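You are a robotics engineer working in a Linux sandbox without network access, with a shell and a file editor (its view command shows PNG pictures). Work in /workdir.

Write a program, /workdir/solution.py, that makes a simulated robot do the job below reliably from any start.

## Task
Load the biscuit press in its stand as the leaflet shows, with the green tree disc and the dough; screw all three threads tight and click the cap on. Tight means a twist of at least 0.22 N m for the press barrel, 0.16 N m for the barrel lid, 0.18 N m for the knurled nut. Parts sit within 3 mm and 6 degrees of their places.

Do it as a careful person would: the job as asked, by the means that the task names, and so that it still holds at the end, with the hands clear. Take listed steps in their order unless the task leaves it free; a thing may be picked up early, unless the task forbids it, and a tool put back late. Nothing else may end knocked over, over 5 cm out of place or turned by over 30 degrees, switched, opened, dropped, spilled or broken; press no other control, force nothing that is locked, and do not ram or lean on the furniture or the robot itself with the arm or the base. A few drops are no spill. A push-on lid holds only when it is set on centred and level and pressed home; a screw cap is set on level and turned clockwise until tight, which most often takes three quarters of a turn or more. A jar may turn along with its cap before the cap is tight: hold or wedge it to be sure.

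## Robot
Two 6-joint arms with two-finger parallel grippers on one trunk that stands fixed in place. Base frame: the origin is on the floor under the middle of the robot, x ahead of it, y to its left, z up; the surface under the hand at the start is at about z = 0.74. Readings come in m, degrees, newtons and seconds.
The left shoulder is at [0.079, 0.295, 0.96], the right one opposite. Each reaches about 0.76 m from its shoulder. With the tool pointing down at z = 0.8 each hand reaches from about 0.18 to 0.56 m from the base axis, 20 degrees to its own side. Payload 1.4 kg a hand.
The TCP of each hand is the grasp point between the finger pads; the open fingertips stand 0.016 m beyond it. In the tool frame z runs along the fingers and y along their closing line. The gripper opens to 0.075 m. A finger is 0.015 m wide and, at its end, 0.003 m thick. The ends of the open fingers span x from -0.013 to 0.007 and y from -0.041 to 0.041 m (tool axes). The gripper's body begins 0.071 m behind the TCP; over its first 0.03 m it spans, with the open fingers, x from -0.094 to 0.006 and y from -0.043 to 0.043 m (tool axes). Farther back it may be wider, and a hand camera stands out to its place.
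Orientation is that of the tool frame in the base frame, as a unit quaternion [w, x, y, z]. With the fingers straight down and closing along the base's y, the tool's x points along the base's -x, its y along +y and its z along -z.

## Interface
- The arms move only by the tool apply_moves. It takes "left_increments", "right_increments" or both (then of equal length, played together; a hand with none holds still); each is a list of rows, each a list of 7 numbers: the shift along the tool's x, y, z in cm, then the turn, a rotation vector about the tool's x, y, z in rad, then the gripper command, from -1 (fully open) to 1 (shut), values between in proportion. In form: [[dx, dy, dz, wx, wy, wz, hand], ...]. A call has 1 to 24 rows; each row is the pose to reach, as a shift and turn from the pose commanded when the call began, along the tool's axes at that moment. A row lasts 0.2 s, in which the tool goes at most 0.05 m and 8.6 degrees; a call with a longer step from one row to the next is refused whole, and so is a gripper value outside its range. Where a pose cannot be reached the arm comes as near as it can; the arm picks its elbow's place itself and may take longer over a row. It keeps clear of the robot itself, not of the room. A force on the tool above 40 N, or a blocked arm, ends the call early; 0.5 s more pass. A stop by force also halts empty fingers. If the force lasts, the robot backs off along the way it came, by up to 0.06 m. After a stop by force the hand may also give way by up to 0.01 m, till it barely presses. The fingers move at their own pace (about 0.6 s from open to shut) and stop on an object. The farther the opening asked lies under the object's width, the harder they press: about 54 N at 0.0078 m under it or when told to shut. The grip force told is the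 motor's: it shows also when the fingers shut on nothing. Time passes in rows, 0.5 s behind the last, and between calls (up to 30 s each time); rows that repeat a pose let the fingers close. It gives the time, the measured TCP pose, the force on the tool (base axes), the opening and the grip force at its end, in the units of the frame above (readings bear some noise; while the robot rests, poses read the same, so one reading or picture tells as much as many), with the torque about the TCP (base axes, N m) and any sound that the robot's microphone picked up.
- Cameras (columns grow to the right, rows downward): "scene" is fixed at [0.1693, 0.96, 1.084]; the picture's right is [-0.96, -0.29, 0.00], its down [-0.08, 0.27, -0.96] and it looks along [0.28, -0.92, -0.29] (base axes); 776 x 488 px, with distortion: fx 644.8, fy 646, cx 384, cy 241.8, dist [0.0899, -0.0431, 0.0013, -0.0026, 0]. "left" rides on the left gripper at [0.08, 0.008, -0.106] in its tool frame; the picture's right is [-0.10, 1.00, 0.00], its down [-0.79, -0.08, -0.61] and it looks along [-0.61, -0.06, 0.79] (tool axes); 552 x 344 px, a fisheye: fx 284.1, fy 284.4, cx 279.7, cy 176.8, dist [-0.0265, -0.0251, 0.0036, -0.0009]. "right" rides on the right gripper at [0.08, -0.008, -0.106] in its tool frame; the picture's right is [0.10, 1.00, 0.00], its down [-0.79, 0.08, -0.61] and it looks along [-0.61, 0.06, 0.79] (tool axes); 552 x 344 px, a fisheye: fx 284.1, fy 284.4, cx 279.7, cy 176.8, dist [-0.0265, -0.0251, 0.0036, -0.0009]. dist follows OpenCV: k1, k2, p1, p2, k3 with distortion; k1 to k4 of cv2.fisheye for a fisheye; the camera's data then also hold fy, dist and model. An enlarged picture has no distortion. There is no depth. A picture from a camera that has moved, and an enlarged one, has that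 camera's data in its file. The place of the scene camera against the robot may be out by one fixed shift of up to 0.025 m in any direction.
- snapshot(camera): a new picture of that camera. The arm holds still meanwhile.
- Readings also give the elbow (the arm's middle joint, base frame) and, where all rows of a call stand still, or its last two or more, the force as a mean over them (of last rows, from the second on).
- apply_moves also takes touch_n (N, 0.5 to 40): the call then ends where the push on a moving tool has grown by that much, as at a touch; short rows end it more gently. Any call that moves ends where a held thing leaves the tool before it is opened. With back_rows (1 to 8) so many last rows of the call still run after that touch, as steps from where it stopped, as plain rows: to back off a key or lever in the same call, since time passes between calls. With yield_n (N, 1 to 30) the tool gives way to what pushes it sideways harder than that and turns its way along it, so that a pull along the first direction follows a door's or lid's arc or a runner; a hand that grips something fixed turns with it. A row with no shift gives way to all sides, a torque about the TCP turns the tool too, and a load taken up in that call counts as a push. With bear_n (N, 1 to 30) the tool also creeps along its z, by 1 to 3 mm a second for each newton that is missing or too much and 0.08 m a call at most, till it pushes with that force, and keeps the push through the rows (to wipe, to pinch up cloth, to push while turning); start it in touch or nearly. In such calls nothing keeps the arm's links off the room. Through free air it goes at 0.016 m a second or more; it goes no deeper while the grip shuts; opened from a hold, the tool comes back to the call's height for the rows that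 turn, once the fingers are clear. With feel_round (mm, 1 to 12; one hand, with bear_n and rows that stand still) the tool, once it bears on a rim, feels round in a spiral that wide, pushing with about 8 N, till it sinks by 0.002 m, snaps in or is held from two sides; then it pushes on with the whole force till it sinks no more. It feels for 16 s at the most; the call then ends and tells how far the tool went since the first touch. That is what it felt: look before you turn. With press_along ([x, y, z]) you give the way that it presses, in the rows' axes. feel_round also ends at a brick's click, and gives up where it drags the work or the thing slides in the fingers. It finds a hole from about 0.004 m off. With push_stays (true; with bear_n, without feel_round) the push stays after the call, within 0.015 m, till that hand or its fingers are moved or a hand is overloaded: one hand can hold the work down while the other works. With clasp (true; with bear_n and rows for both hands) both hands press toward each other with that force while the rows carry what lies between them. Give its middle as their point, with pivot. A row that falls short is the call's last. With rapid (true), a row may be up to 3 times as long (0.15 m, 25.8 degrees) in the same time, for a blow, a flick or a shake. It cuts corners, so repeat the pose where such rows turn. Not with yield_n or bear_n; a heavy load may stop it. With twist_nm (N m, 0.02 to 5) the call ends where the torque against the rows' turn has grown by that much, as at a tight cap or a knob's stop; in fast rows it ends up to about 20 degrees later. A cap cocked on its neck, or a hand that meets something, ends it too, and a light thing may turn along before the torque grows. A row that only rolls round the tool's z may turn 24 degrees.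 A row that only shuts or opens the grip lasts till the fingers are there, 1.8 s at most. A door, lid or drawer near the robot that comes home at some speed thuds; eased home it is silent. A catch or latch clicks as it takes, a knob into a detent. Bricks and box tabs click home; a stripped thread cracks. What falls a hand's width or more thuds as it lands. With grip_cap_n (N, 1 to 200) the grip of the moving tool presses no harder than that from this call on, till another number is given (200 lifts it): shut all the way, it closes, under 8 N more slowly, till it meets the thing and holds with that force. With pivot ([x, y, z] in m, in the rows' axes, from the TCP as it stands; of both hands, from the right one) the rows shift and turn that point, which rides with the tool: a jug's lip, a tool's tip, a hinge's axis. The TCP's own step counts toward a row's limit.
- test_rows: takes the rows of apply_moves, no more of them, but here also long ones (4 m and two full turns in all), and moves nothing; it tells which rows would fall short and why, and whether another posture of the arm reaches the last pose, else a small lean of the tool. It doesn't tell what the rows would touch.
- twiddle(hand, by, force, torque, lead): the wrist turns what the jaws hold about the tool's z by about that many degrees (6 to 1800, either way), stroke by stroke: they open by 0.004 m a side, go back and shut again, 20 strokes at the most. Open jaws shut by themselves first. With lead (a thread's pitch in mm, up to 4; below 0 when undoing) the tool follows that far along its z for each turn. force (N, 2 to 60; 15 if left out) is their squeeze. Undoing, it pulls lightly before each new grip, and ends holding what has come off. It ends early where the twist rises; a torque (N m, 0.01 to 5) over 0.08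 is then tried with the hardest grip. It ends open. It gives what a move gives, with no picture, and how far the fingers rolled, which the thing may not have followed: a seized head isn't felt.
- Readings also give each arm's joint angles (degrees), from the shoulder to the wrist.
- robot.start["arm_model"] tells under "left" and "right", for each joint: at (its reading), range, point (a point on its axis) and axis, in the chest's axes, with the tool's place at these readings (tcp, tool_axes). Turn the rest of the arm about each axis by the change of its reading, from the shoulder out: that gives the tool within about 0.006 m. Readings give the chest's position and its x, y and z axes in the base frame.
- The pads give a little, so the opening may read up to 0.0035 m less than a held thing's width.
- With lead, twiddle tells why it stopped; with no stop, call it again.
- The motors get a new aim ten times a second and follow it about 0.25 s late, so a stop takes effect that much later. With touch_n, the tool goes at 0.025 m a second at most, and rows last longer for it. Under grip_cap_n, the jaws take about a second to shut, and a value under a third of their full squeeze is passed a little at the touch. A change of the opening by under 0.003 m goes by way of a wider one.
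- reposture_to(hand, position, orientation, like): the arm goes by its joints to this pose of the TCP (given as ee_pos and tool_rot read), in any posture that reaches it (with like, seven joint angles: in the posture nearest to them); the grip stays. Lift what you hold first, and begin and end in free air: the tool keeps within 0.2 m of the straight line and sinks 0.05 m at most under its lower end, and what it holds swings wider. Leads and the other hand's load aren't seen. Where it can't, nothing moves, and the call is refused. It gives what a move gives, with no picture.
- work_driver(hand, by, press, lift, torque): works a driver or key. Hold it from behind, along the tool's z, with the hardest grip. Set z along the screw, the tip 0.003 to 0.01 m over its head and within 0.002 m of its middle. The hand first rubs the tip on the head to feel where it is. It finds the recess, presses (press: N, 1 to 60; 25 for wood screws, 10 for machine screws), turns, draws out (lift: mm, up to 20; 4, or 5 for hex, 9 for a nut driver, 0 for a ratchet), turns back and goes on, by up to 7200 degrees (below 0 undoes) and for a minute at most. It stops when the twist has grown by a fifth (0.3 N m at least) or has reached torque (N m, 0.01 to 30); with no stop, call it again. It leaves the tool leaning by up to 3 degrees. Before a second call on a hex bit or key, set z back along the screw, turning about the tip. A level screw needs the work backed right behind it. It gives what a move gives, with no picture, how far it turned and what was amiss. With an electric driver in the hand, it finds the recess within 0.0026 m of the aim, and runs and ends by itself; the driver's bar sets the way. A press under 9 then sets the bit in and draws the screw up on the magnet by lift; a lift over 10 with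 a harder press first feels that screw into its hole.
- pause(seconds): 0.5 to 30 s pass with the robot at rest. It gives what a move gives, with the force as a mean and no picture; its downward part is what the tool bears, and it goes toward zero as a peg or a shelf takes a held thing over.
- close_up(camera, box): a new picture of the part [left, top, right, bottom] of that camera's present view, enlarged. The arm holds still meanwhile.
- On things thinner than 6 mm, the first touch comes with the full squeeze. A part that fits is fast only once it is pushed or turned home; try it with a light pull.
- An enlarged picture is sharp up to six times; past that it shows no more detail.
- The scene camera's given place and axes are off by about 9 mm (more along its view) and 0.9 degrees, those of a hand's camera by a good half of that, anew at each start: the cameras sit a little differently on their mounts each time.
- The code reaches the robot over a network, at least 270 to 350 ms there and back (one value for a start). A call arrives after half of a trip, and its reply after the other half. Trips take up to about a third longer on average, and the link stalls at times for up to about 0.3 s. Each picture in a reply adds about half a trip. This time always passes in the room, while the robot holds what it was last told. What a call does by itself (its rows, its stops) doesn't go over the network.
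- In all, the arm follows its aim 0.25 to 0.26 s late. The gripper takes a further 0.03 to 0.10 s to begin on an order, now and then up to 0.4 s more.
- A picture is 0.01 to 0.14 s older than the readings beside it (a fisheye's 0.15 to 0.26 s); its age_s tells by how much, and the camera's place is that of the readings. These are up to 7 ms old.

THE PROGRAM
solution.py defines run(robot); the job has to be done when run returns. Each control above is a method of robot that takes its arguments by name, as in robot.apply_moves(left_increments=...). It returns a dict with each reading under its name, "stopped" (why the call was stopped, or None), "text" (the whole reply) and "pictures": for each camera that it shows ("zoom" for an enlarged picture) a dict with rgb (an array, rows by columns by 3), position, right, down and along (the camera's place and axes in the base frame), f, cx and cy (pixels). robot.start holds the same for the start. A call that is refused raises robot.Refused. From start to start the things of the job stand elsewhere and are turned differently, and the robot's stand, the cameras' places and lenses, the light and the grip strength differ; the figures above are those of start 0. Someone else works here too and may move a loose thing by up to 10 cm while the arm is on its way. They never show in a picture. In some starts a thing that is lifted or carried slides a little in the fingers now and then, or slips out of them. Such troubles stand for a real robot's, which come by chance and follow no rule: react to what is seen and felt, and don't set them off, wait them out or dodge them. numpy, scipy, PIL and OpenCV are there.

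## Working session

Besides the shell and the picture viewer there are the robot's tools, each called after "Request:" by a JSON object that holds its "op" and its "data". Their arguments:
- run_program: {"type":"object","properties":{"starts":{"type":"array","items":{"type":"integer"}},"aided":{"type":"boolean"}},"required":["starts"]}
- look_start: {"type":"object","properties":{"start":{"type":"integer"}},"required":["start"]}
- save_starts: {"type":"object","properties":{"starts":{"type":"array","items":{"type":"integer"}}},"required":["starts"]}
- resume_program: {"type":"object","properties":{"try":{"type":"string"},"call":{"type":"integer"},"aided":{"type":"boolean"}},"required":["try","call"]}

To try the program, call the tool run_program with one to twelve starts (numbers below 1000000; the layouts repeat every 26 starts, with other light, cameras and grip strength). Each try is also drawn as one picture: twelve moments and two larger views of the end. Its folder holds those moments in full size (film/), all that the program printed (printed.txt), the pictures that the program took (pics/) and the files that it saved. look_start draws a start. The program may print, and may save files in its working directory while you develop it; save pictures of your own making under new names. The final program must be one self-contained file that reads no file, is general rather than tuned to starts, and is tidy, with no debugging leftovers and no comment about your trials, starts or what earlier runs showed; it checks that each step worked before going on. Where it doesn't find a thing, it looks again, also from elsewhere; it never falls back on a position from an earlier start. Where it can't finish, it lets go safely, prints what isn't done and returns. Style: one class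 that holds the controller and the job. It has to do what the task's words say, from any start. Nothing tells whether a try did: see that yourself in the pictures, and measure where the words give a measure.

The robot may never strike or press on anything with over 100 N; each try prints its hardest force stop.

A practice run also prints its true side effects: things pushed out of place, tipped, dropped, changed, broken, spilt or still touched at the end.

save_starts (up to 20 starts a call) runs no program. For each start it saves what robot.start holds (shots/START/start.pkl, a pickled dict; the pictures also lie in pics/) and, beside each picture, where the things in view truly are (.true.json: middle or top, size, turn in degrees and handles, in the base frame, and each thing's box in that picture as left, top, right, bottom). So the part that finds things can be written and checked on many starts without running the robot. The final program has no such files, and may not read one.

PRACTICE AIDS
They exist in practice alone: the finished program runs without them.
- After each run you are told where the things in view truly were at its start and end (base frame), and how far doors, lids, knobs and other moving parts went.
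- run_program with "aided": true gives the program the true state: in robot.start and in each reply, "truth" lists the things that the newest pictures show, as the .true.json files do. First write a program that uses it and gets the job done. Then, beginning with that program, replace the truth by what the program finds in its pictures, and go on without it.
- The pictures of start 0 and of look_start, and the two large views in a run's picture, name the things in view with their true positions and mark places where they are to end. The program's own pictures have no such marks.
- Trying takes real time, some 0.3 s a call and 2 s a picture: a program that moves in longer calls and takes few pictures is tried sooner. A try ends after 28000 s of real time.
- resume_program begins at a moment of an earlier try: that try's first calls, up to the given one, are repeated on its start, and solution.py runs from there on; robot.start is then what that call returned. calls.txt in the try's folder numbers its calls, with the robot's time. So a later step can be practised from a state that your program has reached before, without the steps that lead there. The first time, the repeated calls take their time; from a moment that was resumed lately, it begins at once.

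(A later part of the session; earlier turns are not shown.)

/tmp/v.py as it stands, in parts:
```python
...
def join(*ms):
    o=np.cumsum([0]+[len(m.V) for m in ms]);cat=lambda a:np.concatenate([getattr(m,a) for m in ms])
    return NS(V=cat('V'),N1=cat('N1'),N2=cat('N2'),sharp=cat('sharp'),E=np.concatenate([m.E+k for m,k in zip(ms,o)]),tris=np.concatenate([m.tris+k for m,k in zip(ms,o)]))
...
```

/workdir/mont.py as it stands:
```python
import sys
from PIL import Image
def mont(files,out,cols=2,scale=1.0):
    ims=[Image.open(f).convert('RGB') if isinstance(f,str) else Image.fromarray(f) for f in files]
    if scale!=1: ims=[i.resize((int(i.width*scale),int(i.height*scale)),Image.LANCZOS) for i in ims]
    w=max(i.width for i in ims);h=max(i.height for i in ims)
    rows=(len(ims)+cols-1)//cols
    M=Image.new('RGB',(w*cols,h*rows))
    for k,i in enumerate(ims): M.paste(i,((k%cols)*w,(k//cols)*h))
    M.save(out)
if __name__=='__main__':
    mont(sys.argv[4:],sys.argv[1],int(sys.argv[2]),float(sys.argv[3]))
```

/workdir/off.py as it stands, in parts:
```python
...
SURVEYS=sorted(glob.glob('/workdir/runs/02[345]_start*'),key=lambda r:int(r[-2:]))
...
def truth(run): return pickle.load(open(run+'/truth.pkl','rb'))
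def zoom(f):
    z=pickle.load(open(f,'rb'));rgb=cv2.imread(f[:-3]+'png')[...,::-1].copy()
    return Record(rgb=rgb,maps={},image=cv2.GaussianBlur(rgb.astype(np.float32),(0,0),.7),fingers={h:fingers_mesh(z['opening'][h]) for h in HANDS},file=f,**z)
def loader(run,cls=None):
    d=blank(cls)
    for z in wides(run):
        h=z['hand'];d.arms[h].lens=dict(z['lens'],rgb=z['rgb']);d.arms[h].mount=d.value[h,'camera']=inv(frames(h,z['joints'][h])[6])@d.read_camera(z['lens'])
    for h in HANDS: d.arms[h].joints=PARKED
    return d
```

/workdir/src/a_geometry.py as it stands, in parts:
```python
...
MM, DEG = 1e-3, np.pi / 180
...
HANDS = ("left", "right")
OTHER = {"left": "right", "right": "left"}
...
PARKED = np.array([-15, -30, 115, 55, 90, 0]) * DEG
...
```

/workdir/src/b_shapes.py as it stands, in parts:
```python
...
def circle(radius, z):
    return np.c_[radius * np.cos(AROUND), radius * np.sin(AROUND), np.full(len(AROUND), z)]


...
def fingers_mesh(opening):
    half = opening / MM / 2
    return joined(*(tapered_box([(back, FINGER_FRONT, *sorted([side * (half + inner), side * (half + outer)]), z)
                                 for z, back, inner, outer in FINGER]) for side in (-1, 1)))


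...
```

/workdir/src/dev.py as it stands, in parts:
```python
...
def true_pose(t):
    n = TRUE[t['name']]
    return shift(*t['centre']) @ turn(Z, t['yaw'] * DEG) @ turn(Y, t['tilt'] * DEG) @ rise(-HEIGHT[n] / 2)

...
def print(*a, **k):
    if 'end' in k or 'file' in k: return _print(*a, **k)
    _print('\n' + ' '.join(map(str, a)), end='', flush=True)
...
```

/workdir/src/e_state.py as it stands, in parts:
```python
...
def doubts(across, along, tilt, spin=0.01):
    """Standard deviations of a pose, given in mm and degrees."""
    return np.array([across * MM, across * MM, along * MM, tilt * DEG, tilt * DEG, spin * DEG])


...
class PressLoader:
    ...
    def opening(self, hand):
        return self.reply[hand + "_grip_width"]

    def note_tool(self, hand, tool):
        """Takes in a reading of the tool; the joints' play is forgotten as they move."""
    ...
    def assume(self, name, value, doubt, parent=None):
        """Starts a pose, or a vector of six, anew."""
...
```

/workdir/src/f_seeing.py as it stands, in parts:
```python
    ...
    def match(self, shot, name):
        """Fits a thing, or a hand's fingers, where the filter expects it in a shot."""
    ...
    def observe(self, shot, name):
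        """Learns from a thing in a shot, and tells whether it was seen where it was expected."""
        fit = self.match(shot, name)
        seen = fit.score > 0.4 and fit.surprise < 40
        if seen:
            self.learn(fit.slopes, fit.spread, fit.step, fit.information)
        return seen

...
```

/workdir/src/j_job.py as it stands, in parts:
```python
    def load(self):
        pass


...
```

```bash
cd /workdir && cat src/h_moving.py src/i_handling.py src/j_job.py
```

```text
    # --------------------------------------------------------------------------------- moving

    def send(self, hand, aims, **options):
        """Sends the tool through these commanded poses; false if the call was stopped on the way."""
        arm = self.arms[hand]
        for first in range(0, len(aims), 24):
            batch = aims[first:first + 24]
            moves = inv(arm.command) @ batch
            rows = np.c_[100 * moves[:, :3, 3], as_step(moves)[:, 3:], [arm.jaw] * len(batch)]
            self.reply = self.robot.apply_moves(**{hand + "_increments": rows.round(6).tolist()}, **options)
            self.note_tool(hand, self.read_tool(hand))
            arm.command = batch[-1]
            if self.reply["stopped"] or "out of reach" in self.reply["text"]:
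                for side in HANDS:
                    self.arms[side].command = self.read_tool(side)
                return False
        return True

    def stay(self, hand, rows=1, **options):
        return self.send(hand, np.array([self.arms[hand].command] * rows), **options)

    def set_jaws(self, hand, opening, squeeze=200):
        self.arms[hand].jaw = float(np.clip(1 - 2 * opening / FULL_OPENING, -1, 1))
        self.stay(hand, grip_cap_n=squeeze)

    def drive(self, hand, path, trust=0, push=0, **options):
        """Follows a row of joint readings, each joint led by as much as its friction holds it back.
        In free air a share (trust) of the miss at the end is made up for in the moves that follow."""
        arm = self.arms[hand]
        friction = FRICTION + FRICTION_BY_LOAD * np.abs(joint_loads(hand, path, ARM_WEIGHTS))
        leads = [(solve_joints(hand, arm.command) - arm.joints) / friction[0]]
        for step in np.diff(np.r_[[arm.joints], path], axis=0):
            leads.append(np.clip(leads[-1] + step / (0.05 * DEG), -1, 1))
        strain = joint_loads(hand, path, [(6, PAD, 1)]) * np.reshape(push, (-1, 1)) / STIFFNESS
        done = self.send(hand, frames(hand, path + friction * leads[1:] + strain)[6], **options)
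        miss = as_step(inv(frames(hand, path[-1])[6]) @ self.read_tool(hand))
        if done and norm(miss[:3]) < 0.02:
            arm.command = arm.command @ as_pose(miss * np.repeat([trust, min(trust, 0.3)], 3))
        return done

    def glide(self, hand, goal, pace=0.012, **options):
        """Moves the tool straight to a true pose, by about so much each row."""
        start = self.pose(hand)
        step = as_step(inv(start) @ goal)
        rows = int(max(norm(step[:3]), 0.2 * norm(step[3:])) / pace) + 1
        poses = np.array([start @ as_pose(step * (k + 1) / rows) for k in range(rows)])
        return self.drive(hand, self.joints_for(hand, poses), **options)

    def settle(self, hand, name, goal, within=MM):
        """Lowers the free tool until it, or the thing that it holds, rests at a true pose. Coming
        from above each time, the joints' friction always acts alike and can be made up for."""
        tool = goal @ inv(self.pose(name)) @ self.pose(hand)
        path = self.joints_for(hand, rise(np.array([6, 6, 3, 0]) * MM) @ tool)
        for trust in (0.8, 0.5, 0.35):
            if norm((goal - self.pose(name))[:3, 3] * [1, 1, 0.6]) > within:
                self.drive(hand, path, trust)

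    def held(self, hand):
        return [name for name in self.things if self.parent[name] == hand]

    def solids(self, ignore=()):
        return [(self.pose(name), solid) for name in self.things if name not in ignore
                for solid in SOLIDS[name]] + ROBOT_BODY + self.unexplored

    def obstacles(self, hand, ignore=()):
        other = self.true_frames(OTHER[hand], self.arms[OTHER[hand]].joints)
        return self.solids([*ignore, *self.held(hand)]) + arm_solids(other)

    def gaps(self, hand, joints, opening=FULL_OPENING, solids=None):
        """For each posture, the gaps that the arm and its load leave to the table and the obstacles."""
        balls = hand_balls(opening)
        for name in self.held(hand) if solids is None else ():
            points = apply(self.value[name], MESHES[name].edges[::14, 0])
            balls = np.r_[balls, np.c_[points, np.zeros(len(points))]]
        return arm_gaps(self.true_frames(hand, joints), balls, solids or self.obstacles(hand))

    def route(self, hand, stops):
        """Rows of joint readings through some postures, each row short enough for the arm."""
        path = []
        for start, end in zip(stops, stops[1:]):
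            tools = frames(hand, np.linspace(start, end, 9))[6]
            steps = 8 * as_step(inv(tools[:-1]) @ tools[1:])
            rows = max(norm(steps[:, :3], axis=1).max() / 0.03, norm(steps[:, 3:], axis=1).max() / (5.8 * DEG))
            path += list(np.linspace(start, end, int(rows) + 2)[1:])

    def travel(self, hand, goal):
        """Goes through free air to a posture; false if there is no way."""
        start = self.arms[hand].joints
        up, back = np.array([0, -1, 0, 1, 0, 0]) * DEG, np.array([0, -2, 1.3, 0.7, 0, 0]) * DEG
        detours = [[]] + [vias for lift in (6 * up, 6 * back, 14 * up, 14 * back, 26 * up)
                          for vias in ([start + lift], [goal + lift], [start + lift, goal + lift])]
        detours += [[np.r_[start[0], PARKED[1:]], np.r_[goal[0], PARKED[1:]]]]
        detours += [[(start + goal) / 2 + 12 * back + self.random.normal(0, 20 * DEG, 6)] for _ in range(30)]
        opening, best = self.opening(hand), (np.inf, None)
        ends = self.gaps(hand, np.array([start, goal]), opening)
        for tried, vias in enumerate(detours):
            path = self.route(hand, [start, *(np.clip(via, *JOINT_LIMITS) for via in vias), goal])
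            fine = np.linspace(np.r_[[start], path[:-1]], path, 2, endpoint=False, axis=1).reshape(-1, 6)
            gained = np.arange(len(fine))[:, None] * 1.5 * MM
            wanted = np.minimum(np.minimum(ends[0] + gained, ends[1] + gained[::-1]) - 3 * MM, 0.03)
            gaps = self.gaps(hand, fine, opening)
            lack = max((wanted - gaps).max(), 0)
            if (gaps > np.minimum(wanted - 3 * MM, 5 * MM)).all() and lack < best[0]:
                best = lack, path
            if best[0] <= tried * 0.5 * MM:
                break
        return best[1] is not None and self.drive(hand, best[1], 0.3)

    # ------------------------------------------------------------------------- handling parts

    def rate(self, hand, tools, opening, solids):
        """How cramped each tool pose is; infinite where it is out of reach or touches something."""
        joints = self.joints_for(hand, tools)
        room = joint_room(joints)
        cost = np.full(len(tools), np.inf)
        k = np.flatnonzero(room > DEG)
        gaps = self.gaps(hand, joints[k], opening, solids)
        cost[k] = (2 * (np.clip(1 - gaps / 0.025, 0, 1) ** 2).sum(-1) + np.clip(1 - room[k] / (20 * DEG), 0, 1) ** 2
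                   + 0.1 * ((joints[k] - JOINT_ZEROS)[:, 4:] ** 2).sum(1) + np.where(gaps.min(-1) > 0, 0, np.inf))
        return cost

    def plan(self, name):
        """The best hand and grip to take a part from where it is to its place, or None."""
        spec, source, stand = PARTS[name], self.pose(name), self.pose("stand")
        place = stand @ turn(Z, 90 * DEG * (name == "bar"))
        rank, azimuth = grid(np.arange(len(spec.pitches)), spec.azimuths)
        grips = grip_pose(azimuth, spec.pitches[rank], spec.grip)
        alike = rank[:, None] == rank
        if spec.period:
            alike &= np.abs(wrap(azimuth[:, None] - azimuth, spec.period)) < DEG
        opening, solids, best = min(spec.width + 0.02, FULL_OPENING), self.solids([name]), None
        for hand in HANDS:
            take = sum(self.rate(hand, tools, opening, solids)
                       for tools in (source @ grips, source @ grips @ rise(-0.04), rise(0.04) @ source @ grips))
            put = sum(self.rate(hand, place @ rise(z) @ grips, opening, solids)
                      for z in (spec.entry + 0.015, spec.release + 2 * MM))
            cost = np.where(alike, take[:, None] + put + 0.3 * rank, np.inf)
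            i, j = np.unravel_index(cost.argmin(), cost.shape)
            if cost[i, j] < (best.cost if best else np.inf):
                best = Record(cost=cost[i, j], hand=hand, grip=grips[i], opening=opening,
                              yaw=heading(place[:, X]) + azimuth[j] - azimuth[i])
        return best

    def pick(self, name, plan):
        """Takes a part up; false if it is no longer where it was."""
        hand = plan.hand
        self.park(OTHER[hand])
        self.arms[hand].jaw = -1
        for offset in (rise(-0.04), None):
            tool = self.pose(name) @ plan.grip
            if offset is None:
                self.arms[hand].jaw = 1 - 2 * plan.opening / FULL_OPENING
                self.glide(hand, rise(0.006) @ tool)
            else:
                self.travel(hand, self.joints_for(hand, rise(0.03) @ tool @ offset))
            if not self.look(hand, [name]):
                return False
        self.settle(hand, hand, self.pose(name) @ plan.grip, 1.3 * MM)
        self.set_jaws(hand, 0, 4 if name == "dough" else 200)
        self.attach(name, hand, doubts(1.2, 0.7, 1.2, 2 if PARTS[name].period else 0.01))
        self.glide(hand, rise(0.04) @ self.pose(hand))
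        return True

    def park(self, hand):
        if np.abs(self.arms[hand].joints - PARKED).max() > 3 * DEG:
            self.travel(hand, PARKED)

    def watch(self, hand, point):
        """Sets a hand's camera to see a point from the side while the other hand works there."""
        views = self.viewpoints(hand, point, [0.27, 0.32, 0.38, 0.45], [8, 18, 28, 40, 55], self.mounted())
        working = heading(self.pose(OTHER[hand])[:, Z])
        cost = (np.cos(views.azimuth - working) ** 2 + np.abs(views.elevation - 25 * DEG) + views.blocked
                + 4 * views.distance)
        return any(self.travel(hand, views.joints[k]) for k in np.argsort(cost)[:3])

    def mounted(self):
        return ["stand"] + [name for name in PARTS if self.parent.get(name) == "stand"]

    def above(self, guide, height, yaw):
        """An upright pose on the axis of a thing, this high above the table."""
        axis = self.pose(guide)
        along = (self.pose("stand")[Z, 3] + height - axis[Z, 3]) / axis[Z, Z]
        return shift(*apply(axis, [0, 0, along])) @ turn(Z, yaw)

    def present(self, name, plan, guide):
        hand, spec = plan.hand, PARTS[name]
        self.travel(hand, self.joints_for(hand, self.above(guide, spec.entry + 0.015, plan.yaw) @ inv(self.value[name])))
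        self.loosen(name, doubts(0.5, 0.5, 0.5, 0.5 if spec.period else 0))
        self.watch(OTHER[hand], self.pose(name)[:3, 3])
        for attempt in range(2):
            for side in (OTHER[hand], hand):
                self.look(side, list(dict.fromkeys(["stand", guide, name])), self.pose(name)[:3, 3], 0.085)
            goal = self.above(guide, spec.entry + 3 * MM, plan.yaw)
            self.settle(hand, name, goal)

    def lower(self, name, guide, height, **options):
        goal = self.above(guide, height, heading(self.pose(name)[:, X]))
        return self.glide(self.parent[name], goal @ inv(self.value[name]), 2.5 * MM, **options)

    def release(self, name):
        hand = self.parent[name]
        self.attach(name, "stand", doubts(0, 0, 0))
        self.set_jaws(hand, PARTS[name].width + 0.016)
        yaw = heading(self.value[name][:, X])
        self.assume(name, rise(PARTS[name].seat) @ turn(Z, yaw), doubts(0.6, 2, 1, 2 if PARTS[name].period else 0.01), "stand")
        self.glide(hand, self.pose(hand) @ rise(-0.045))
        self.set_jaws(hand, FULL_OPENING)
        for side in (OTHER[hand], hand):
            self.look(side, self.mounted(), self.middle(name), 0.085)

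    def orbit(self, hand, axis, tool, angles, **options):
        """Swings the tool from a pose round the upright line through a point."""
        return self.drive(hand, self.joints_for(hand, shift(*axis) @ turn(Z, angles) @ shift(*-axis) @ tool), **options)

    def swing_room(self, hand, axis, tool, opening):
        """The angles between which a tool pose can swing round an upright line."""
        angles = np.arange(-100, 101, 5) * DEG
        joints = self.joints_for(hand, shift(*axis) @ turn(Z, angles) @ shift(*-axis) @ tool)
        gaps = self.gaps(hand, joints, opening, self.obstacles(hand, self.mounted()[1:])).min(-1)
        free = (joint_room(joints) > 3 * DEG) & (gaps > 0.012) & (np.abs(np.cos(joints[:, 4])) < 0.72)
        shut = angles[~free]
        return shut[shut < 0].max(initial=-105 * DEG) + 5 * DEG, shut[shut > 0].min(initial=105 * DEG) - 5 * DEG

    def twist(self, hand, axis):
        """The torque that resists a clockwise turn round an upright line."""
        lever = self.pose(hand)[:3, 3] - axis
        return self.reply[hand + "_ft_torque"][Z] + np.cross(lever, self.reply[hand + "_force"])[Z]

    def load(self):
        pass


def run(robot):
    PressLoader(robot).load()
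```

```bash
cd /workdir && cat src/dev.py old/exp_steps.py old/exp_survey.py off.py c11.py
```

```text
# ======================= development only =======================
import sys, time, pickle, traceback, os, glob
np.set_printoptions(suppress=True, linewidth=220, precision=2)
TRUE = {'filling stand': 'stand', 'disc ring': 'ring', 'tree disc': 'disc', 'chilled dough roll': 'dough', 'press plunger': 'plunger',
        'finger bar': 'bar', 'press barrel': 'barrel', 'barrel lid': 'lid', 'knurled nut': 'nut', 'push cap': 'cap', 'heart disc': 'heart',
        'star disc': 'star', 'dough coaster': 'coaster', 'biscuit press leaflet': 'leaflet'}
U = np.r_[[1e3] * 3, [1 / DEG] * 3]
def true_pose(t):
    n = TRUE[t['name']]
    return shift(*t['centre']) @ turn(Z, t['yaw'] * DEG) @ turn(Y, t['tilt'] * DEG) @ rise(-HEIGHT[n] / 2)

class Spy:
    def __init__(s, robot):
        s.r = robot; s.start = robot.start; s.Refused = robot.Refused; s.n = 0; s.truth = {}; s.rows = []; s.real = 0; s.take(robot.start); s.pics = 0
    def take(s, r):
        for t in r.get('truth') or []:
            if t['name'] in TRUE: s.truth[TRUE[t['name']]] = t
    def __getattr__(s, name):
        def call(**kw):
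            t0 = time.time(); r = getattr(s.r, name)(**kw); s.real += time.time() - t0; s.n += 1; s.take(r); s.pics += name == 'close_up'
            extra = [l for l in r['text'].split('\n') if not l.startswith(('left_', 'right_', 'time:', 'chest ', 'left joints allow', 'right joints allow'))]
            if name != 'close_up' and (extra or r['stopped']): print('   #%d' % s.n, name, '|'.join(extra), '' if not r['stopped'] or r['stopped'] in r['text'] else r['stopped'])
            return r
        return call

class Dev(PressLoader):
    verbose = False
    def __init__(self, robot):
        os.makedirs('d', exist_ok=True)
        if robot.start.get('time', 1) == 0: super().__init__(Spy(robot))
        else: self.robot = Spy(robot); self.restore('/workdir/runs/%s/state_%s.pkl' % RESUME)
    def send(self, hand, aims, **o):
        q0 = self.arms[hand].joints; ok = super().send(hand, aims, **o); a = self.arms[hand]
        self.robot.rows.append(dict(n=self.robot.n, hand=hand, q0=q0, aims=solve_joints(hand, aims), q=a.joints, o=o, by=sys._getframe(2).f_code.co_name, reply={k: v for k, v in self.reply.items() if k not in ('text', 'pictures', 'truth')}))
        if self.verbose or not ok:
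            print('   #%d' % self.robot.n, hand, len(aims), o, 'p', self.pose(hand)[:3, 3] * 1e3, 'lag', (aims[-1] - self.read_tool(hand))[:3, 3] * 1e3, 'F', self.reply[hand + '_force'], 'M', self.reply[hand + '_ft_torque'], 'w', self.opening(hand), self.reply[hand + '_grip_force'])
        return ok
    def close_up(self, hand, box):
        shot = super().close_up(hand, box); shot.n = self.robot.n; return shot
    def match(self, shot, name, *a, **k):
        fit = super().match(shot, name, *a, **k); self.fit = fit; return fit
    def observe(self, shot, name, *a, **k):
        ok = super().observe(shot, name, *a, **k); f = self.fit; t = self.robot.truth.get(name)
        if not hasattr(shot, 'fits'): print('\n   #%d%s' % (shot.n, shot.hand[0]), end='')
        print(' %s%s %.2f' % ('' if ok else 'MISS-', name, f.score) + ('/%.0f/%.1f' % (f.surprise, norm(f.step[:3]) * 1e3) if f.score else ''), end='')
        if not hasattr(shot, 'fits'): shot.fits = {}
        shot.fits[name] = dict(pose=f.pose, ok=ok, score=f.score, pixels=f.line.pixels, w=getattr(f, 'weights', np.zeros(len(f.line.pixels))))
        self.keep(shot)
        return ok
    def keep(self, shot):
        if not os.path.exists('d/%04d.png' % shot.n): cv2.imwrite('d/%04d.png' % shot.n, shot.rgb[..., ::-1])
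        pickle.dump(dict(hand=shot.hand, tool=shot.tool, focal=shot.focal, centre=shot.centre, fits=getattr(shot, 'fits', {}), camera=self.pose((shot.hand, 'camera')),
                         poses={n: self.pose(n) for n in self.things + list(HANDS)}, parent={n: self.parent[n] for n in self.things}, opening={h: self.opening(h) for h in HANDS}, truth=dict(self.robot.truth)), open('d/%04d.pkl' % shot.n, 'wb'))
    def save(self, tag):
        print('== checkpoint', tag, 'call', self.robot.n, 'time', self.reply['time'], 'real %.0f' % (time.time() - T0))
        pickle.dump((self.robot.n, {k: v for k, v in vars(self).items() if k not in ('robot', 'fit')}), open('state_%s.pkl' % tag, 'wb'))
    def restore(self, path):
        self.robot.n, d = pickle.load(open(path, 'rb')); vars(self).update(d)
        fs = [f for f in sorted(glob.glob(os.path.dirname(path) + '/d/*.pkl')) if int(f[-8:-4]) <= self.robot.n]
        if fs: self.robot.truth = pickle.load(open(fs[-1], 'rb'))['truth']
    def from_truth(self):
        for n, t in self.robot.truth.items():
            if n not in self.things: self.assume(n, true_pose(t), doubts(5, 0.3, 0.1, 3 if n in ('stand', 'ring', 'bar') else .01))

_print = print
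def print(*a, **k):
    if 'end' in k or 'file' in k: return _print(*a, **k)
    _print('\n' + ' '.join(map(str, a)), end='', flush=True)
def show(d, name):
    T = inv(d.pose('stand')) @ d.pose(name); t = d.robot.truth; S = t['stand']
    print('>>', name, 'est', ((d.middle(name) - d.pose('stand')[:3, 3]) * 1e3).round(1), 'foot %.1f lean %.1f' % (T[2, 3] * 1e3, lean(T) / DEG), 'true', (np.array(t[name]['centre']) - [*S['centre'][:2], .74]) * 1e3, 'yaw', t[name]['yaw'], 'tilt', t[name]['tilt'], 'stand', S['centre'][:2], S['yaw'])
T0 = time.time()
def run(robot):
    global T0
    T0 = time.time(); out = sys.stdout; sys.stdout = open('log.txt', 'w', buffering=1); d = Dev(robot)
    try: experiment(d)
    except Exception: traceback.print_exc(file=sys.stdout); print(traceback.format_exc()[-500:], file=out)
    pickle.dump(d.robot.rows, open('rows.pkl', 'wb'))
    print('calls', d.robot.n, 'pics', d.robot.pics, 'real %.0f' % (time.time() - T0), 'in calls %.0f' % d.robot.real, getattr(d, 'verdict', ''), file=out); sys.stdout = out


RESUME=('021_start0','cap_over')
def take(d,name,guide):
    for k in range(3):
        p=d.plan(name);print('plan',name,p and (p.hand,round(p.cost,2),round(180-lean(p.grip)/DEG)))
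        if d.pick(name,p): break
        d.glide(p.hand,rise(.05)@d.pose(p.hand)@rise(-.03));d.park(p.hand);d.robot.snapshot(camera='scene');d.assume(name,true_pose(d.robot.truth[name]),doubts(5,.3,.1,3))
    print('width',d.opening(p.hand),d.reply[p.hand+'_grip_force']);d.p=p
    d.present(name,p,guide);show(d,name);return p
def screw(d,name,h,top,strokes=16):
    spec=PARTS[name];grip=inv(d.value[name]);pitch=np.pi-lean(grip);az=heading(d.pose(h)[:,Z]);tot=0
    d.attach(name,'stand',doubts(1,1,1))
    for k in range(strokes):
        axis=d.pose('stand')[:3,3];foot=max(spec.seat,top-tot/(2*np.pi)*d.pitch)
        T=shift(*axis)@grip_pose(az,pitch,foot+spec.grip)
        cur=lambda:wrap(heading(d.pose(h)[:,Y])-heading(T[:,Y]))
        lo,hi=d.swing_room(h,axis,T,spec.width+.014);lo=max(lo,hi-120*DEG) if k else max(lo,-120*DEG)
        if k:
            d.set_jaws(h,spec.width+.012);d.orbit(h,axis,T,np.linspace(cur(),hi,int((hi-cur())/7.3/DEG)+2)[1:],trust=.5)
            print('regrip miss',((d.pose(h)@PAD)[:3,3]-(T@PAD)[:3,3])*1e3);d.set_jaws(h,0)
        a=cur();z=d.pose(h)[2,3];w=d.opening(h)
        ok=d.orbit(h,axis,rise(-.004)@T,np.linspace(a,lo,int((a-lo)/5.01/DEG)+2)[1:],twist_nm=.2);tot+=a-cur()
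        print('stroke',k,ok,'%.0f..%.0f tot %.0f dz %.2f twist %.3f w %.4f'%(hi/DEG,lo/DEG,tot/DEG,(d.pose(h)[2,3]-z)*1e3,d.twist(h,axis),w),d.reply[h+'_force'])
        if k%2==0 or not ok: d.loosen(name,doubts(.3,1.5,.5));d.loosen('stand',doubts(1,0,0,2));d.look(OTHER[h],['stand',name],d.middle('barrel'),.11);show(d,name)
        if not ok: break
    for k in range(3):
        C=d.arms[h].command;P=shift(*(C@PAD)[:3,3]);d.send(h,P@turn(Z,-np.arange(1,5)*DEG)@inv(P)@C)
        print(k,'turned %.2f twist %.3f'%(cur()/DEG,d.twist(h,axis)),d.reply[h+'_force'],d.reply[h+'_ft_torque'])
    d.set_jaws(h,spec.width+.02);d.glide(h,d.pose(h)@rise(-.05));d.loosen('stand',doubts(2,0,0,6));d.look(OTHER[h],['stand',name],d.middle('barrel'),.11);show(d,name)
def experiment(d):
    d.verbose=True;h=d.p.hand
    d.lower('cap','plunger',.212);T=d.pose(h);f0=0
    for f in (3,6,9,12,15,18,22,26):
        T[2,3]=d.pose(h)[2,3];q=d.joints_for(h,T)
        d.drive(h,np.array([q]*4),push=np.linspace(f0,f,4));f0=f;text=d.reply['text'];print(f,'lagq',(solve_joints(h,d.arms[h].command)-d.arms[h].joints)/DEG,'load',joint_loads(h,q,[(6,PAD,f)]));d.robot.snapshot(camera='scene');show(d,'cap');print(d.robot.truth['plunger']['centre'],d.robot.truth['dough']['centre'],d.robot.truth['dough']['size'])
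        if 'click' in text or norm((d.pose(h)-T)[:2,3])>.012: print(list(d.reply));break
    d.drive(h,np.array([q]*6),push=np.linspace(f,0,6));d.lower('cap','plunger',.211);d.robot.snapshot(camera='scene');show(d,'cap');print(d.robot.truth['plunger']['centre'])
    d.lower('cap','plunger',.218);d.robot.snapshot(camera='scene');show(d,'cap');print(d.robot.truth['plunger']['centre'])

def wide(d,h,tag):
    r=d.robot.snapshot(camera=h);p=r['pictures'][h];n=d.robot.n
    cv2.imwrite('d/w%04d.png'%n,p['rgb'][...,::-1])
    pickle.dump(dict(hand=h,tag=tag,lens={k:v for k,v in p.items() if k!='rgb'},camera=d.pose((h,'camera')),poses={k:d.pose(k) for k in HANDS},joints={k:d.arms[k].joints for k in HANDS},truth=dict(d.robot.truth)),open('d/w%04d.pkl'%n,'wb'))
def experiment(d):
    zooms={}
    for h in HANDS:
        d.park(OTHER[h])
        d.view(h,np.array([.47,-.05*SIDE[h],TABLE]),.45,51);wide(d,h,'raw');d.calibrate_fingers(h)
        if 'stand' not in d.things: d.assume('stand',true_pose(d.robot.truth['stand']),doubts(20,.3,.1,5))
        d.look(h,['stand'],d.middle('stand'),.17)
        for style in ((0.3, 40, 35, -30), (0.28, 65, 0, 30), (0.3, 40, -35, 30)):
            if d.view(h, d.middle("stand"), *style, ignore=["stand"]): d.look(h, ["stand"])
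        for x,y in ((.55,.08),(.38,.38),(.28,.08)):
            print('view',d.view(h,np.array([x,-y*SIDE[h],TABLE]),.48 if x>.4 else .42,51 if x>.4 else 63),d.pose((h,'camera'))[:3,3]);wide(d,h,'survey')
            for n,t in list(d.robot.truth.items()):
                if n in MESHES and n not in('stand','heart','star') and n not in zooms:
                    c=apply(inv(d.pose((h,'camera'))),t['centre']);u=fisheye(c,d.arms[h].lens)
                    if 25<u[0]<527 and 25<u[1]<170 and norm(c)<.6:
                        zooms[n]=1;d.assume(n,true_pose(t),doubts(6,.3,.1,3));d.look(h,[n]);d.things.remove(n)
    d.robot.snapshot(camera='scene');pickle.dump(d.robot.truth,open('truth.pkl','wb'));d.verdict=len(zooms)
"""offline helpers: loads the program's code and saved shots"""
import glob,pickle,sys,time
exec(compile(''.join(open(f).read() for f in sorted(glob.glob('/workdir/src/[a-z]_*.py')))+open('/workdir/src/dev.py').read().split('class Spy')[0],'prog','exec'))
SURVEYS=sorted(glob.glob('/workdir/runs/02[345]_start*'),key=lambda r:int(r[-2:]))
def blank(cls=None):
    return (cls or PressLoader)(Record(start=pickle.load(open('/workdir/shots/0/start.pkl','rb'))))
def wides(run):
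    for f in sorted(glob.glob(run+'/d/w*.pkl')):
        z=pickle.load(open(f,'rb'));z['rgb']=cv2.imread(f[:-3]+'png')[...,::-1].copy();z['file']=f;yield z
def truth(run): return pickle.load(open(run+'/truth.pkl','rb'))
def zoom(f):
    z=pickle.load(open(f,'rb'));rgb=cv2.imread(f[:-3]+'png')[...,::-1].copy()
    return Record(rgb=rgb,maps={},image=cv2.GaussianBlur(rgb.astype(np.float32),(0,0),.7),fingers={h:fingers_mesh(z['opening'][h]) for h in HANDS},file=f,**z)
def loader(run,cls=None):
    d=blank(cls)
    for z in wides(run):
        h=z['hand'];d.arms[h].lens=dict(z['lens'],rgb=z['rgb']);d.arms[h].mount=d.value[h,'camera']=inv(frames(h,z['joints'][h])[6])@d.read_camera(z['lens'])
    for h in HANDS: d.arms[h].joints=PARKED
    return d
from off import *
from multiprocessing import Pool
def replay(run):
    d=loader(run);T=truth(run);out=[]
    d.assume('stand',true_pose(T['stand']),doubts(20,.3,.1,5))
    for f in sorted(glob.glob(run+'/d/0*.pkl')):
        s=zoom(f);d.note_tool(s.hand,s.tool);d.arms[OTHER[s.hand]].joints=PARKED
        for n in s.fits:
            if n not in('stand',*HANDS): continue
            fit=d.match(s,n);d.observe(s,n);out.append((n,fit.score,getattr(fit,'surprise',0),f[-13:-4]))
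    return out
with Pool() as p: R=sum(p.map(replay,SURVEYS),[])
for n in('stand',*HANDS): print(n,np.percentile([r[1] for r in R if r[0]==n],[0,5,10,25,50,90]),np.percentile([r[2] for r in R if r[0]==n],[50,90,100]))
print([(r[0],round(float(r[1]),2),r[3]) for r in R if r[1]<.5])
```

```bash
cd /workdir && cat c12.py low.py shw.py lg && time python3 c11.py
```

```text
from off import *
run=[r for r in SURVEYS if r.endswith(sys.argv[1])][0];d=loader(run);T=truth(run);d.assume('stand',true_pose(T['stand']),doubts(20,.3,.1,5))
for f in sorted(glob.glob(run+'/d/0*.pkl')):
    s=zoom(f);d.note_tool(s.hand,s.tool);d.arms[OTHER[s.hand]].joints=PARKED
    for n in s.fits:
        if n in('stand',*HANDS):
            fit=d.match(s,n);d.observe(s,n);print(f[-8:-4],n,'%.2f %.2f'%(fit.score,s.fits[n]['score']),as_step(inv(s.fits[n]['pose'])@fit.pose)*U,np.abs(fit.pose[:3,:3].T@fit.pose[:3,:3]-np.eye(3)).max().round(5),round(s.focal))
"""low.py glob name lo hi count scale cols : shots whose fit of name scored in [lo,hi] -> v/b.png"""
import glob,pickle,sys,cv2
from shw import draw,mont
L=[]
for f in sorted(glob.glob(f'runs/{sys.argv[1]}/d/0*.pkl')):
    z=pickle.load(open(f,'rb'))
    for n in sys.argv[2].split(','):
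        if n in z['fits'] and float(sys.argv[3])<z['fits'][n]['score']<float(sys.argv[4]): L.append((f.split('/')[1],int(f[-8:-4]),round(float(z['fits'][n]['score']),2)))
n=len(L);L=L[::max(1,n//int(sys.argv[5]))][:int(sys.argv[5])];print(n,L)
mont([draw(r,k) for r,k,s in L],'v/b.png',int(sys.argv[7]),float(sys.argv[6]))
"""shw.py RUN scale cols n1 n2 ... : shots with their fits -> v/a.png"""
import sys,pickle,cv2,numpy as np
from mont import mont
def draw(run,n,marks=True):
    im=cv2.imread(f'runs/{run}/d/{n:04d}.png')[...,::-1].copy();z=pickle.load(open(f'runs/{run}/d/{n:04d}.pkl','rb'))
    for k,f in z['fits'].items() if marks else ():
        for u,w in zip(f['pixels'],f['w']): cv2.circle(im,tuple(np.round(u*8).astype(int)),5,((0,255,0) if f['ok'] else (255,255,0)) if w>.3 else(255,0,255),-1,cv2.LINE_AA,3)
    cv2.putText(im,f'{n} {z["hand"]}',(5,20),0,.6,(255,255,0),2);return im
if __name__=='__main__':
    mont([draw(sys.argv[1],abs(int(n)),int(n)>0) for n in sys.argv[4:]],'v/a.png',int(sys.argv[3]),float(sys.argv[2]))
#!/bin/sh
# lg [run] : print a log
cd /workdir; r=${1:+runs/$1/}; cut -c1-${W:-190} ${r:-$(ls -d runs/*/ | tail -1)}log.txt; echo
stand [0.33 0.46 0.52 0.67 0.72 0.78] [ 2.22  6.27 15.12]
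left [0.26 0.28 0.48 0.62 0.7  0.77] [1.97 4.23 7.44]
right [0.46 0.58 0.66 0.74 0.77 0.83] [1.49 4.13 9.52]
[('right', 0.46, '52/d/0034'), ('stand', 0.43, '54/d/0011'), ('stand', 0.5, '55/d/0035'), ('stand', 0.47, '55/d/0037'), ('stand', 0.47, '55/d/0039'), ('stand', 0.36, '55/d/0041'), ('stand', 0.44, '56/d/0033'), ('stand', 0.47, '56/d/0035'), ('stand', 0.44, '56/d/0037'), ('stand', 0.39, '56/d/0039'), ('stand', 0.5, '57/d/0043'), ('stand', 0.49, '59/d/0036'), ('stand', 0.46, '59/d/0040'), ('stand', 0.4, '59/d/0042'), ('left', 0.27, '61/d/0007'), ('stand', 0.47, '61/d/0035'), ('left', 0.47, '64/d/0007'), ('stand', 0.44, '70/d/0036'), ('left', 0.33, '71/d/0005'), ('left', 0.29, '71/d/0007'), ('stand', 0.43, '72/d/0036'), ('stand', 0.5, '72/d/0038'), ('stand', 0.45, '72/d/0040'), ('stand', 0.33, '72/d/0042'), ('left', 0.26, '75/d/0005'), ('left', 0.28, '75/d/0007')]
real	0m26.682s
user	0m42.741s
sys	0m1.303s
```

```bash
cd /workdir && cat > c13.py <<'EOF'
"""c13.py run n... : replays the calibration and draws the fits -> v/a.png"""
from off import *
from mont import mont
def drawfit(s,fit):
    im=s.rgb.copy()
    for u,w in zip(fit.line.pixels,getattr(fit,'weights',np.zeros(999))): cv2.circle(im,tuple(np.round(u*8).astype(int)),6,(0,255,0) if w>.3 else(255,0,255),-1,cv2.LINE_AA,3)
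    cv2.putText(im,'%s %.2f'%(s.file[-13:-4],fit.score),(5,20),0,.6,(255,255,0),2);return im
if __name__=='__main__':
  ims=[]
  for spec in sys.argv[1:]:
    r,k=spec.split(':')
    run=[x for x in SURVEYS if x.endswith(r)][0];d=loader(run);T=truth(run);d.assume('stand',true_pose(T['stand']),doubts(20,.3,.1,5))
    for f in sorted(glob.glob(run+'/d/0*.pkl')):
        s=zoom(f);d.note_tool(s.hand,s.tool);d.arms[OTHER[s.hand]].joints=PARKED
        for n in s.fits:
            if n in('stand',*HANDS):
                fit=d.match(s,n);d.observe(s,n)
                if int(f[-8:-4])==int(k): ims.append(drawfit(s,fit));print(spec,fit.step*U,s.opening)
  mont(ims,'v/a.png',3,1)
EOF
python3 c13.py 75:5 75:7 61:7 55:35 55:41 72:36
```

```text
75:5 [ 2.46 -2.66 -1.37  0.35 -0.06  0.11] {'left': 0.03, 'right': 0.075}
75:7 [ 2.64 -3.58 -3.56  0.28  0.1  -0.1 ] {'left': 0.055, 'right': 0.075}
61:7 [-0.44  0.3   0.55 -0.06 -0.01 -0.01] {'left': 0.0558, 'right': 0.0748}
55:35 [ 20.98 -23.72 -25.72  -3.88  -2.9   -0.13] {'left': 0.075, 'right': 0.0752}
55:41 [ 2.97 -0.   -0.9  -0.06 -0.22 -0.12] {'left': 0.075, 'right': 0.0752}
72:36 [ 12.49  23.62 -22.24   0.61  -3.11  -5.57] {'left': 0.0752, 'right': 0.0745}
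```

View /workdir/v/a.png

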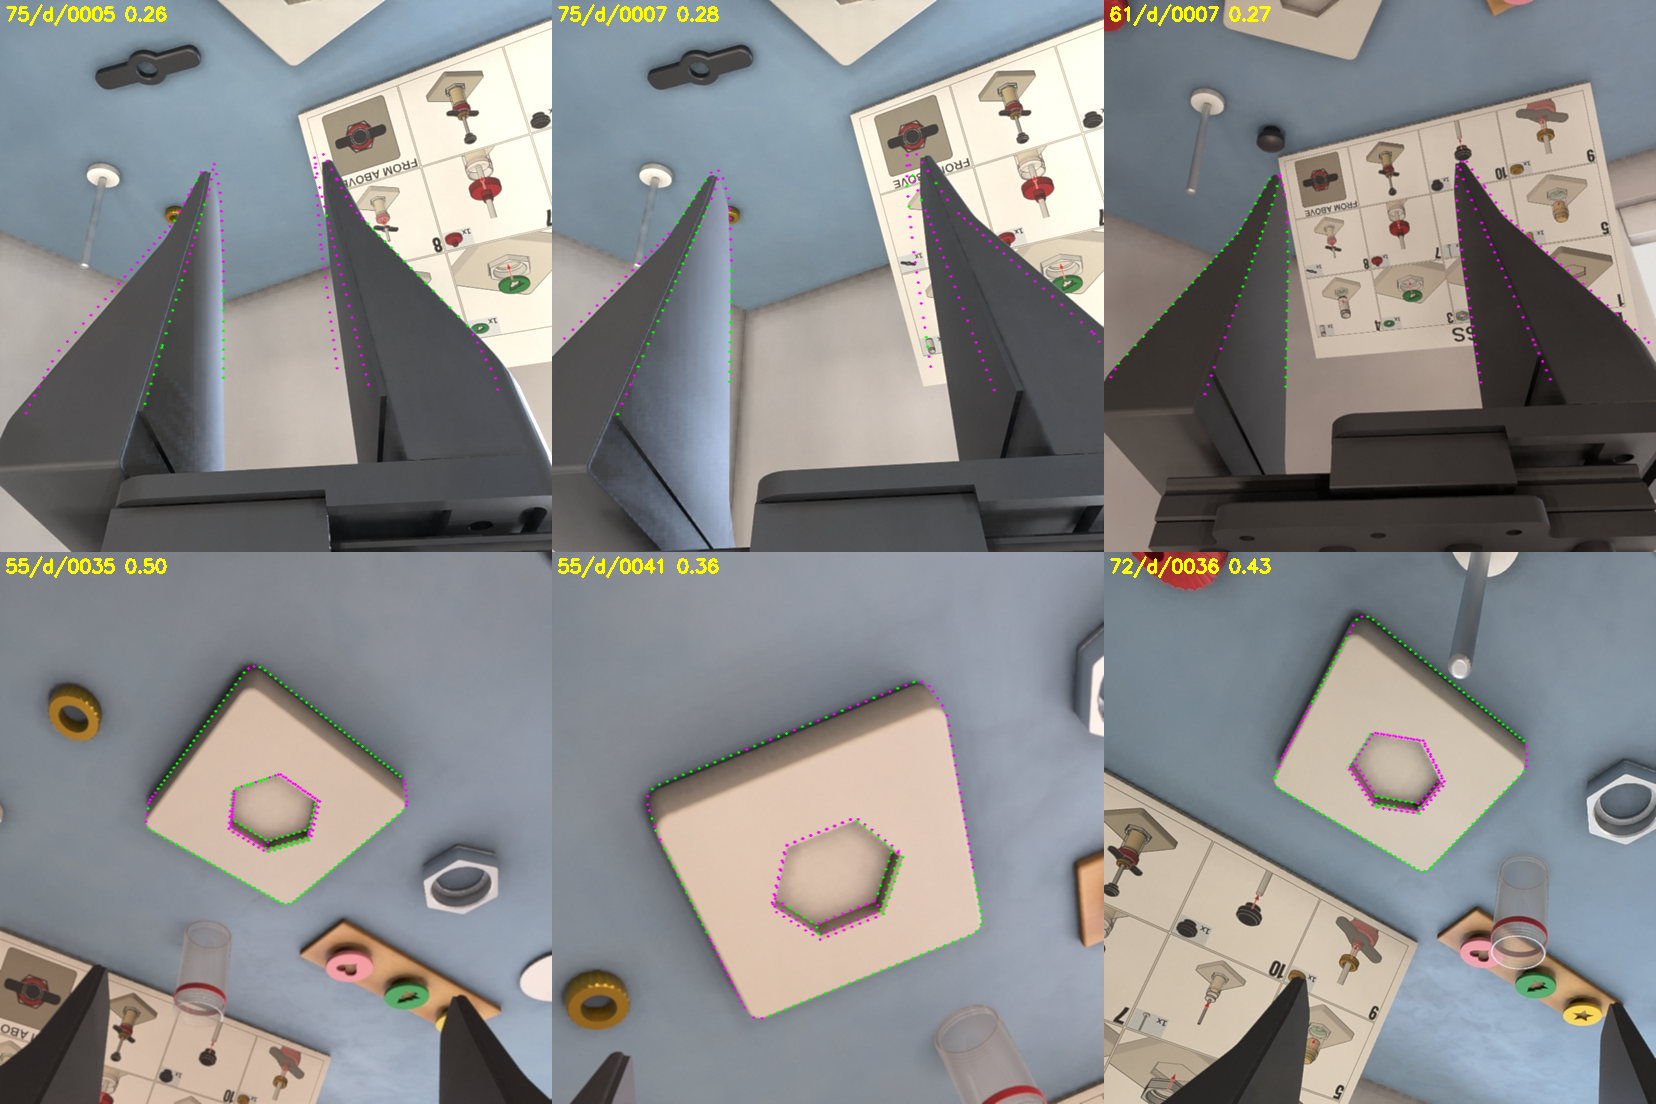

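```bash
cd /workdir && cat > c14.py <<'EOF'
from off import *
from multiprocessing import Pool
def one(run):
    d=loader(run);out=[]
    for f in sorted(glob.glob(run+'/d/0*.pkl')):
        z=pickle.load(open(f,'rb'))
        if z['hand'] in z['fits']:
            s=zoom(f);h=s.hand;d.note_tool(h,s.tool);d.arms[OTHER[h]].joints=PARKED;R=[]
            for off in (-2,-1,0,1,2,3,4,5):
                s.fingers[h]=fingers_mesh(s.opening[h]+off*MM);fit=d.match(s,h);R.append((fit.score,off,fit.step*U))
            b=max(R,key=lambda r:r[0]);out.append('%s %s %.2f off %d (0: %.2f) %s'%(f[-13:-4],h[0],b[0],b[1],R[2][0],b[2].round(1)))
    return '\n'.join(out)
with Pool() as p: print('\n'.join(p.map(one,[r for r in SURVEYS if r[-2:] in('52','61','64','71','75','53')])))
EOF
time python3 c14.py
```

```text
52/d/0005 l 0.64 off 0 (0: 0.64) [ 4.5  0.8 -3.1 -0.5  0.  -0.1]
52/d/0007 l 0.73 off 1 (0: 0.72) [ 3.7  0.7 -1.7 -0.5 -0.  -0.1]
52/d/0032 r 0.59 off 1 (0: 0.51) [ 6.2  2.   0.9  0.5  0.1 -0.8]
52/d/0034 r 0.70 off 1 (0: 0.69) [ 7.6  1.8 -1.7  0.5 -0.1 -1. ]
53/d/0005 l 0.72 off 0 (0: 0.72) [-3.4 -3.1 -0.6  0.3 -0.3 -0.3]
53/d/0007 l 0.73 off 0 (0: 0.73) [-3.3 -3.1 -0.8  0.3 -0.4 -0.3]
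53/d/0030 r 0.78 off 0 (0: 0.78) [-0.3  4.6  0.3 -0.3  0.  -0.1]
53/d/0032 r 0.82 off 0 (0: 0.82) [-0.2  4.5  0.  -0.3 -0.  -0.1]
61/d/0005 l 0.70 off 1 (0: 0.69) [-3.7  3.  -2.5 -0.3 -0.2  0.2]
61/d/0007 l 0.74 off 0 (0: 0.74) [-2.8  3.  -3.8 -0.4 -0.3  0.2]
61/d/0031 r 0.79 off 0 (0: 0.79) [-0.8 -2.5 -2.1  0.2  0.   0.3]
61/d/0033 r 0.84 off 0 (0: 0.84) [-0.9 -2.4 -2.   0.2 -0.   0.3]
64/d/0005 l 0.57 off -1 (0: 0.54) [ 5.1 -0.2 -2.8  0.2  0.4 -0.2]
64/d/0007 l 0.64 off -2 (0: 0.62) [ 6.3 -0.  -4.8  0.3  0.3 -0.2]
64/d/0032 r 0.61 off 1 (0: 0.51) [ 1.5 -0.5 -1.9 -0.1 -0.3 -0.3]
64/d/0034 r 0.65 off -1 (0: 0.63) [ 4.6 -0.8 -6.7 -0.2 -0.4 -0.4]
71/d/0005 l 0.56 off -1 (0: 0.33) [ 0.7  0.5  6.9 -0.  -0.3  0.5]
71/d/0007 l 0.59 off -1 (0: 0.29) [-0.7  0.4  9.2 -0.1 -0.4  0.5]
71/d/0034 r 0.72 off 0 (0: 0.72) [ 0.9 -1.5  3.   0.2  0.2  0.2]
71/d/0036 r 0.76 off 0 (0: 0.76) [ 0.6 -1.5  3.6  0.2  0.2  0.2]
75/d/0005 l 0.55 off 1 (0: 0.26) [ 4.9 -1.4 -9.3  0.2  0.1 -0.4]
75/d/0007 l 0.54 off 2 (0: 0.28) [ 4.9 -1.4 -9.3  0.2  0.2 -0.4]
75/d/0032 r 0.71 off 1 (0: 0.68) [-2.7 -0.1 -6.   0.2  0.1 -0.1]
75/d/0034 r 0.79 off 1 (0: 0.78) [-1.4 -0.2 -7.9  0.2  0.2 -0.1]
real	0m11.239s
user	0m19.454s
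sys	0m0.221s
```

```bash
cd /workdir && cat > c15.py <<'EOF'
from off import *
for run in SURVEYS:
    row=[]
    for h in HANDS:
        for f in sorted(glob.glob(run+'/d/0*.pkl')):
            z=pickle.load(open(f,'rb'))
            if z['hand']==h and 'stand' in z['fits'] and z['focal']>700:
                s=zoom(f);g=norm(s.image[:,2:]-s.image[:,:-2],axis=2)/2
                row.append('%s f%4d noise %.2f p99 %.1f mean %.0f sc %.2f'%(h[0],s.focal,np.median(g),np.percentile(g,99.5),s.image.mean(),z['fits']['stand']['score']));break
    print(run[-2:],' | '.join(row))
EOF
python3 c15.py
```

```text
52 l f1091 noise 0.49 p99 34.8 mean 157 sc 0.77 | r f1082 noise 0.56 p99 39.6 mean 183 sc 0.77
53 l f1081 noise 0.55 p99 38.4 mean 172 sc 0.69 | r f1082 noise 0.51 p99 40.6 mean 173 sc 0.75
54 l f 881 noise 0.56 p99 53.7 mean 168 sc 0.61 | r f 977 noise 0.54 p99 42.2 mean 171 sc 0.75
55 l f 981 noise 0.48 p99 34.2 mean 157 sc 0.80 | r f 972 noise 0.50 p99 32.4 mean 161 sc 0.46
56 l f 973 noise 0.48 p99 27.5 mean 176 sc 0.71 | r f 780 noise 0.56 p99 54.6 mean 174 sc 0.77
57 l f 799 noise 0.50 p99 30.5 mean 120 sc 0.73 | r f1081 noise 0.50 p99 38.1 mean 157 sc 0.64
58 l f 971 noise 0.48 p99 33.7 mean 170 sc 0.74 | r f 786 noise 0.51 p99 46.4 mean 142 sc 0.69
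59 l f 755 noise 0.49 p99 32.0 mean 126 sc 0.50 | r f 969 noise 0.45 p99 26.1 mean 151 sc 0.51
60 l f 756 noise 0.54 p99 47.2 mean 120 sc 0.79 | r f 742 noise 0.57 p99 42.9 mean 124 sc 0.77
61 l f 799 noise 0.48 p99 27.1 mean 127 sc 0.67 | r f 965 noise 0.52 p99 34.0 mean 166 sc 0.72
62 l f 704 noise 0.52 p99 44.7 mean 148 sc 0.45 | r f 969 noise 0.54 p99 44.3 mean 183 sc 0.82
63 l f 985 noise 0.51 p99 37.5 mean 155 sc 0.82 | r f 966 noise 0.56 p99 48.2 mean 172 sc 0.75
64 l f 975 noise 0.50 p99 32.6 mean 151 sc 0.82 | r f 803 noise 0.50 p99 52.9 mean 139 sc 0.44
65 l f 785 noise 0.58 p99 37.5 mean 134 sc 0.77 | r f 974 noise 0.50 p99 36.9 mean 147 sc 0.57
66 l f 974 noise 0.53 p99 31.7 mean 147 sc 0.78 | r f 706 noise 0.63 p99 52.4 mean 132 sc 0.74
67 l f 801 noise 0.52 p99 29.1 mean 120 sc 0.68 | r f1079 noise 0.49 p99 39.5 mean 148 sc 0.68
68 l f1087 noise 0.47 p99 29.7 mean 160 sc 0.54 | r f 970 noise 0.54 p99 36.2 mean 178 sc 0.80
69 l f 873 noise 0.53 p99 39.6 mean 143 sc 0.61 | r f 972 noise 0.47 p99 31.9 mean 151 sc 0.73
70 l f1083 noise 0.56 p99 44.7 mean 160 sc 0.77 | r f 980 noise 0.52 p99 31.9 mean 136 sc 0.31
71 l f1084 noise 0.51 p99 43.4 mean 165 sc 0.77 | r f 964 noise 0.51 p99 36.4 mean 183 sc 0.54
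72 l f 740 noise 0.56 p99 34.4 mean 129 sc 0.67 | r f 978 noise 0.52 p99 31.4 mean 135 sc 0.39
73 l f 907 noise 0.53 p99 55.3 mean 146 sc 0.78 | r f 758 noise 0.55 p99 82.1 mean 168 sc 0.77
74 l f 798 noise 0.49 p99 28.0 mean 131 sc 0.75 | r f1082 noise 0.48 p99 31.8 mean 140 sc 0.73
75 l f 800 noise 0.68 p99 47.1 mean 160 sc 0.73 | r f 969 noise 0.57 p99 44.9 mean 156 sc 0.35
76 l f 854 noise 0.50 p99 61.2 mean 135 sc 0.58 | r f 920 noise 0.49 p99 48.0 mean 141 sc 0.69
77 l f 741 noise 0.51 p99 56.8 mean 131 sc 0.72 | r f 821 noise 0.53 p99 63.9 mean 144 sc 0.81
```

```bash
cd /workdir && cat mont.py && python3 mont.py v/a.png 4 0.85 runs/023_start56/d/w*.png runs/024_start71/d/w*.png 2>&1 | tail -1; ls runs | tail -28 | tr '\n' ' '
```

```text
import sys
from PIL import Image
def mont(files,out,cols=2,scale=1.0):
    ims=[Image.open(f).convert('RGB') if isinstance(f,str) else Image.fromarray(f) for f in files]
    if scale!=1: ims=[i.resize((int(i.width*scale),int(i.height*scale)),Image.LANCZOS) for i in ims]
    w=max(i.width for i in ims);h=max(i.height for i in ims)
    rows=(len(ims)+cols-1)//cols
    M=Image.new('RGB',(w*cols,h*rows))
    for k,i in enumerate(ims): M.paste(i,((k%cols)*w,(k//cols)*h))
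    M.save(out)
if __name__=='__main__':
    mont(sys.argv[4:],sys.argv[1],int(sys.argv[2]),float(sys.argv[3]))
FileNotFoundError: [Errno 2] No such file or directory: 'runs/024_start71/d/w*.png'
021_start0 022_start0 023_start52 023_start53 023_start56 024_start54 024_start55 024_start57 024_start58 024_start59 024_start60 024_start61 024_start62 024_start63 024_start64 024_start65 024_start66 025_start67 025_start68 025_start69 025_start70 025_start71 025_start72 025_start73 025_start74 025_start75 025_start76 025_start77 
```

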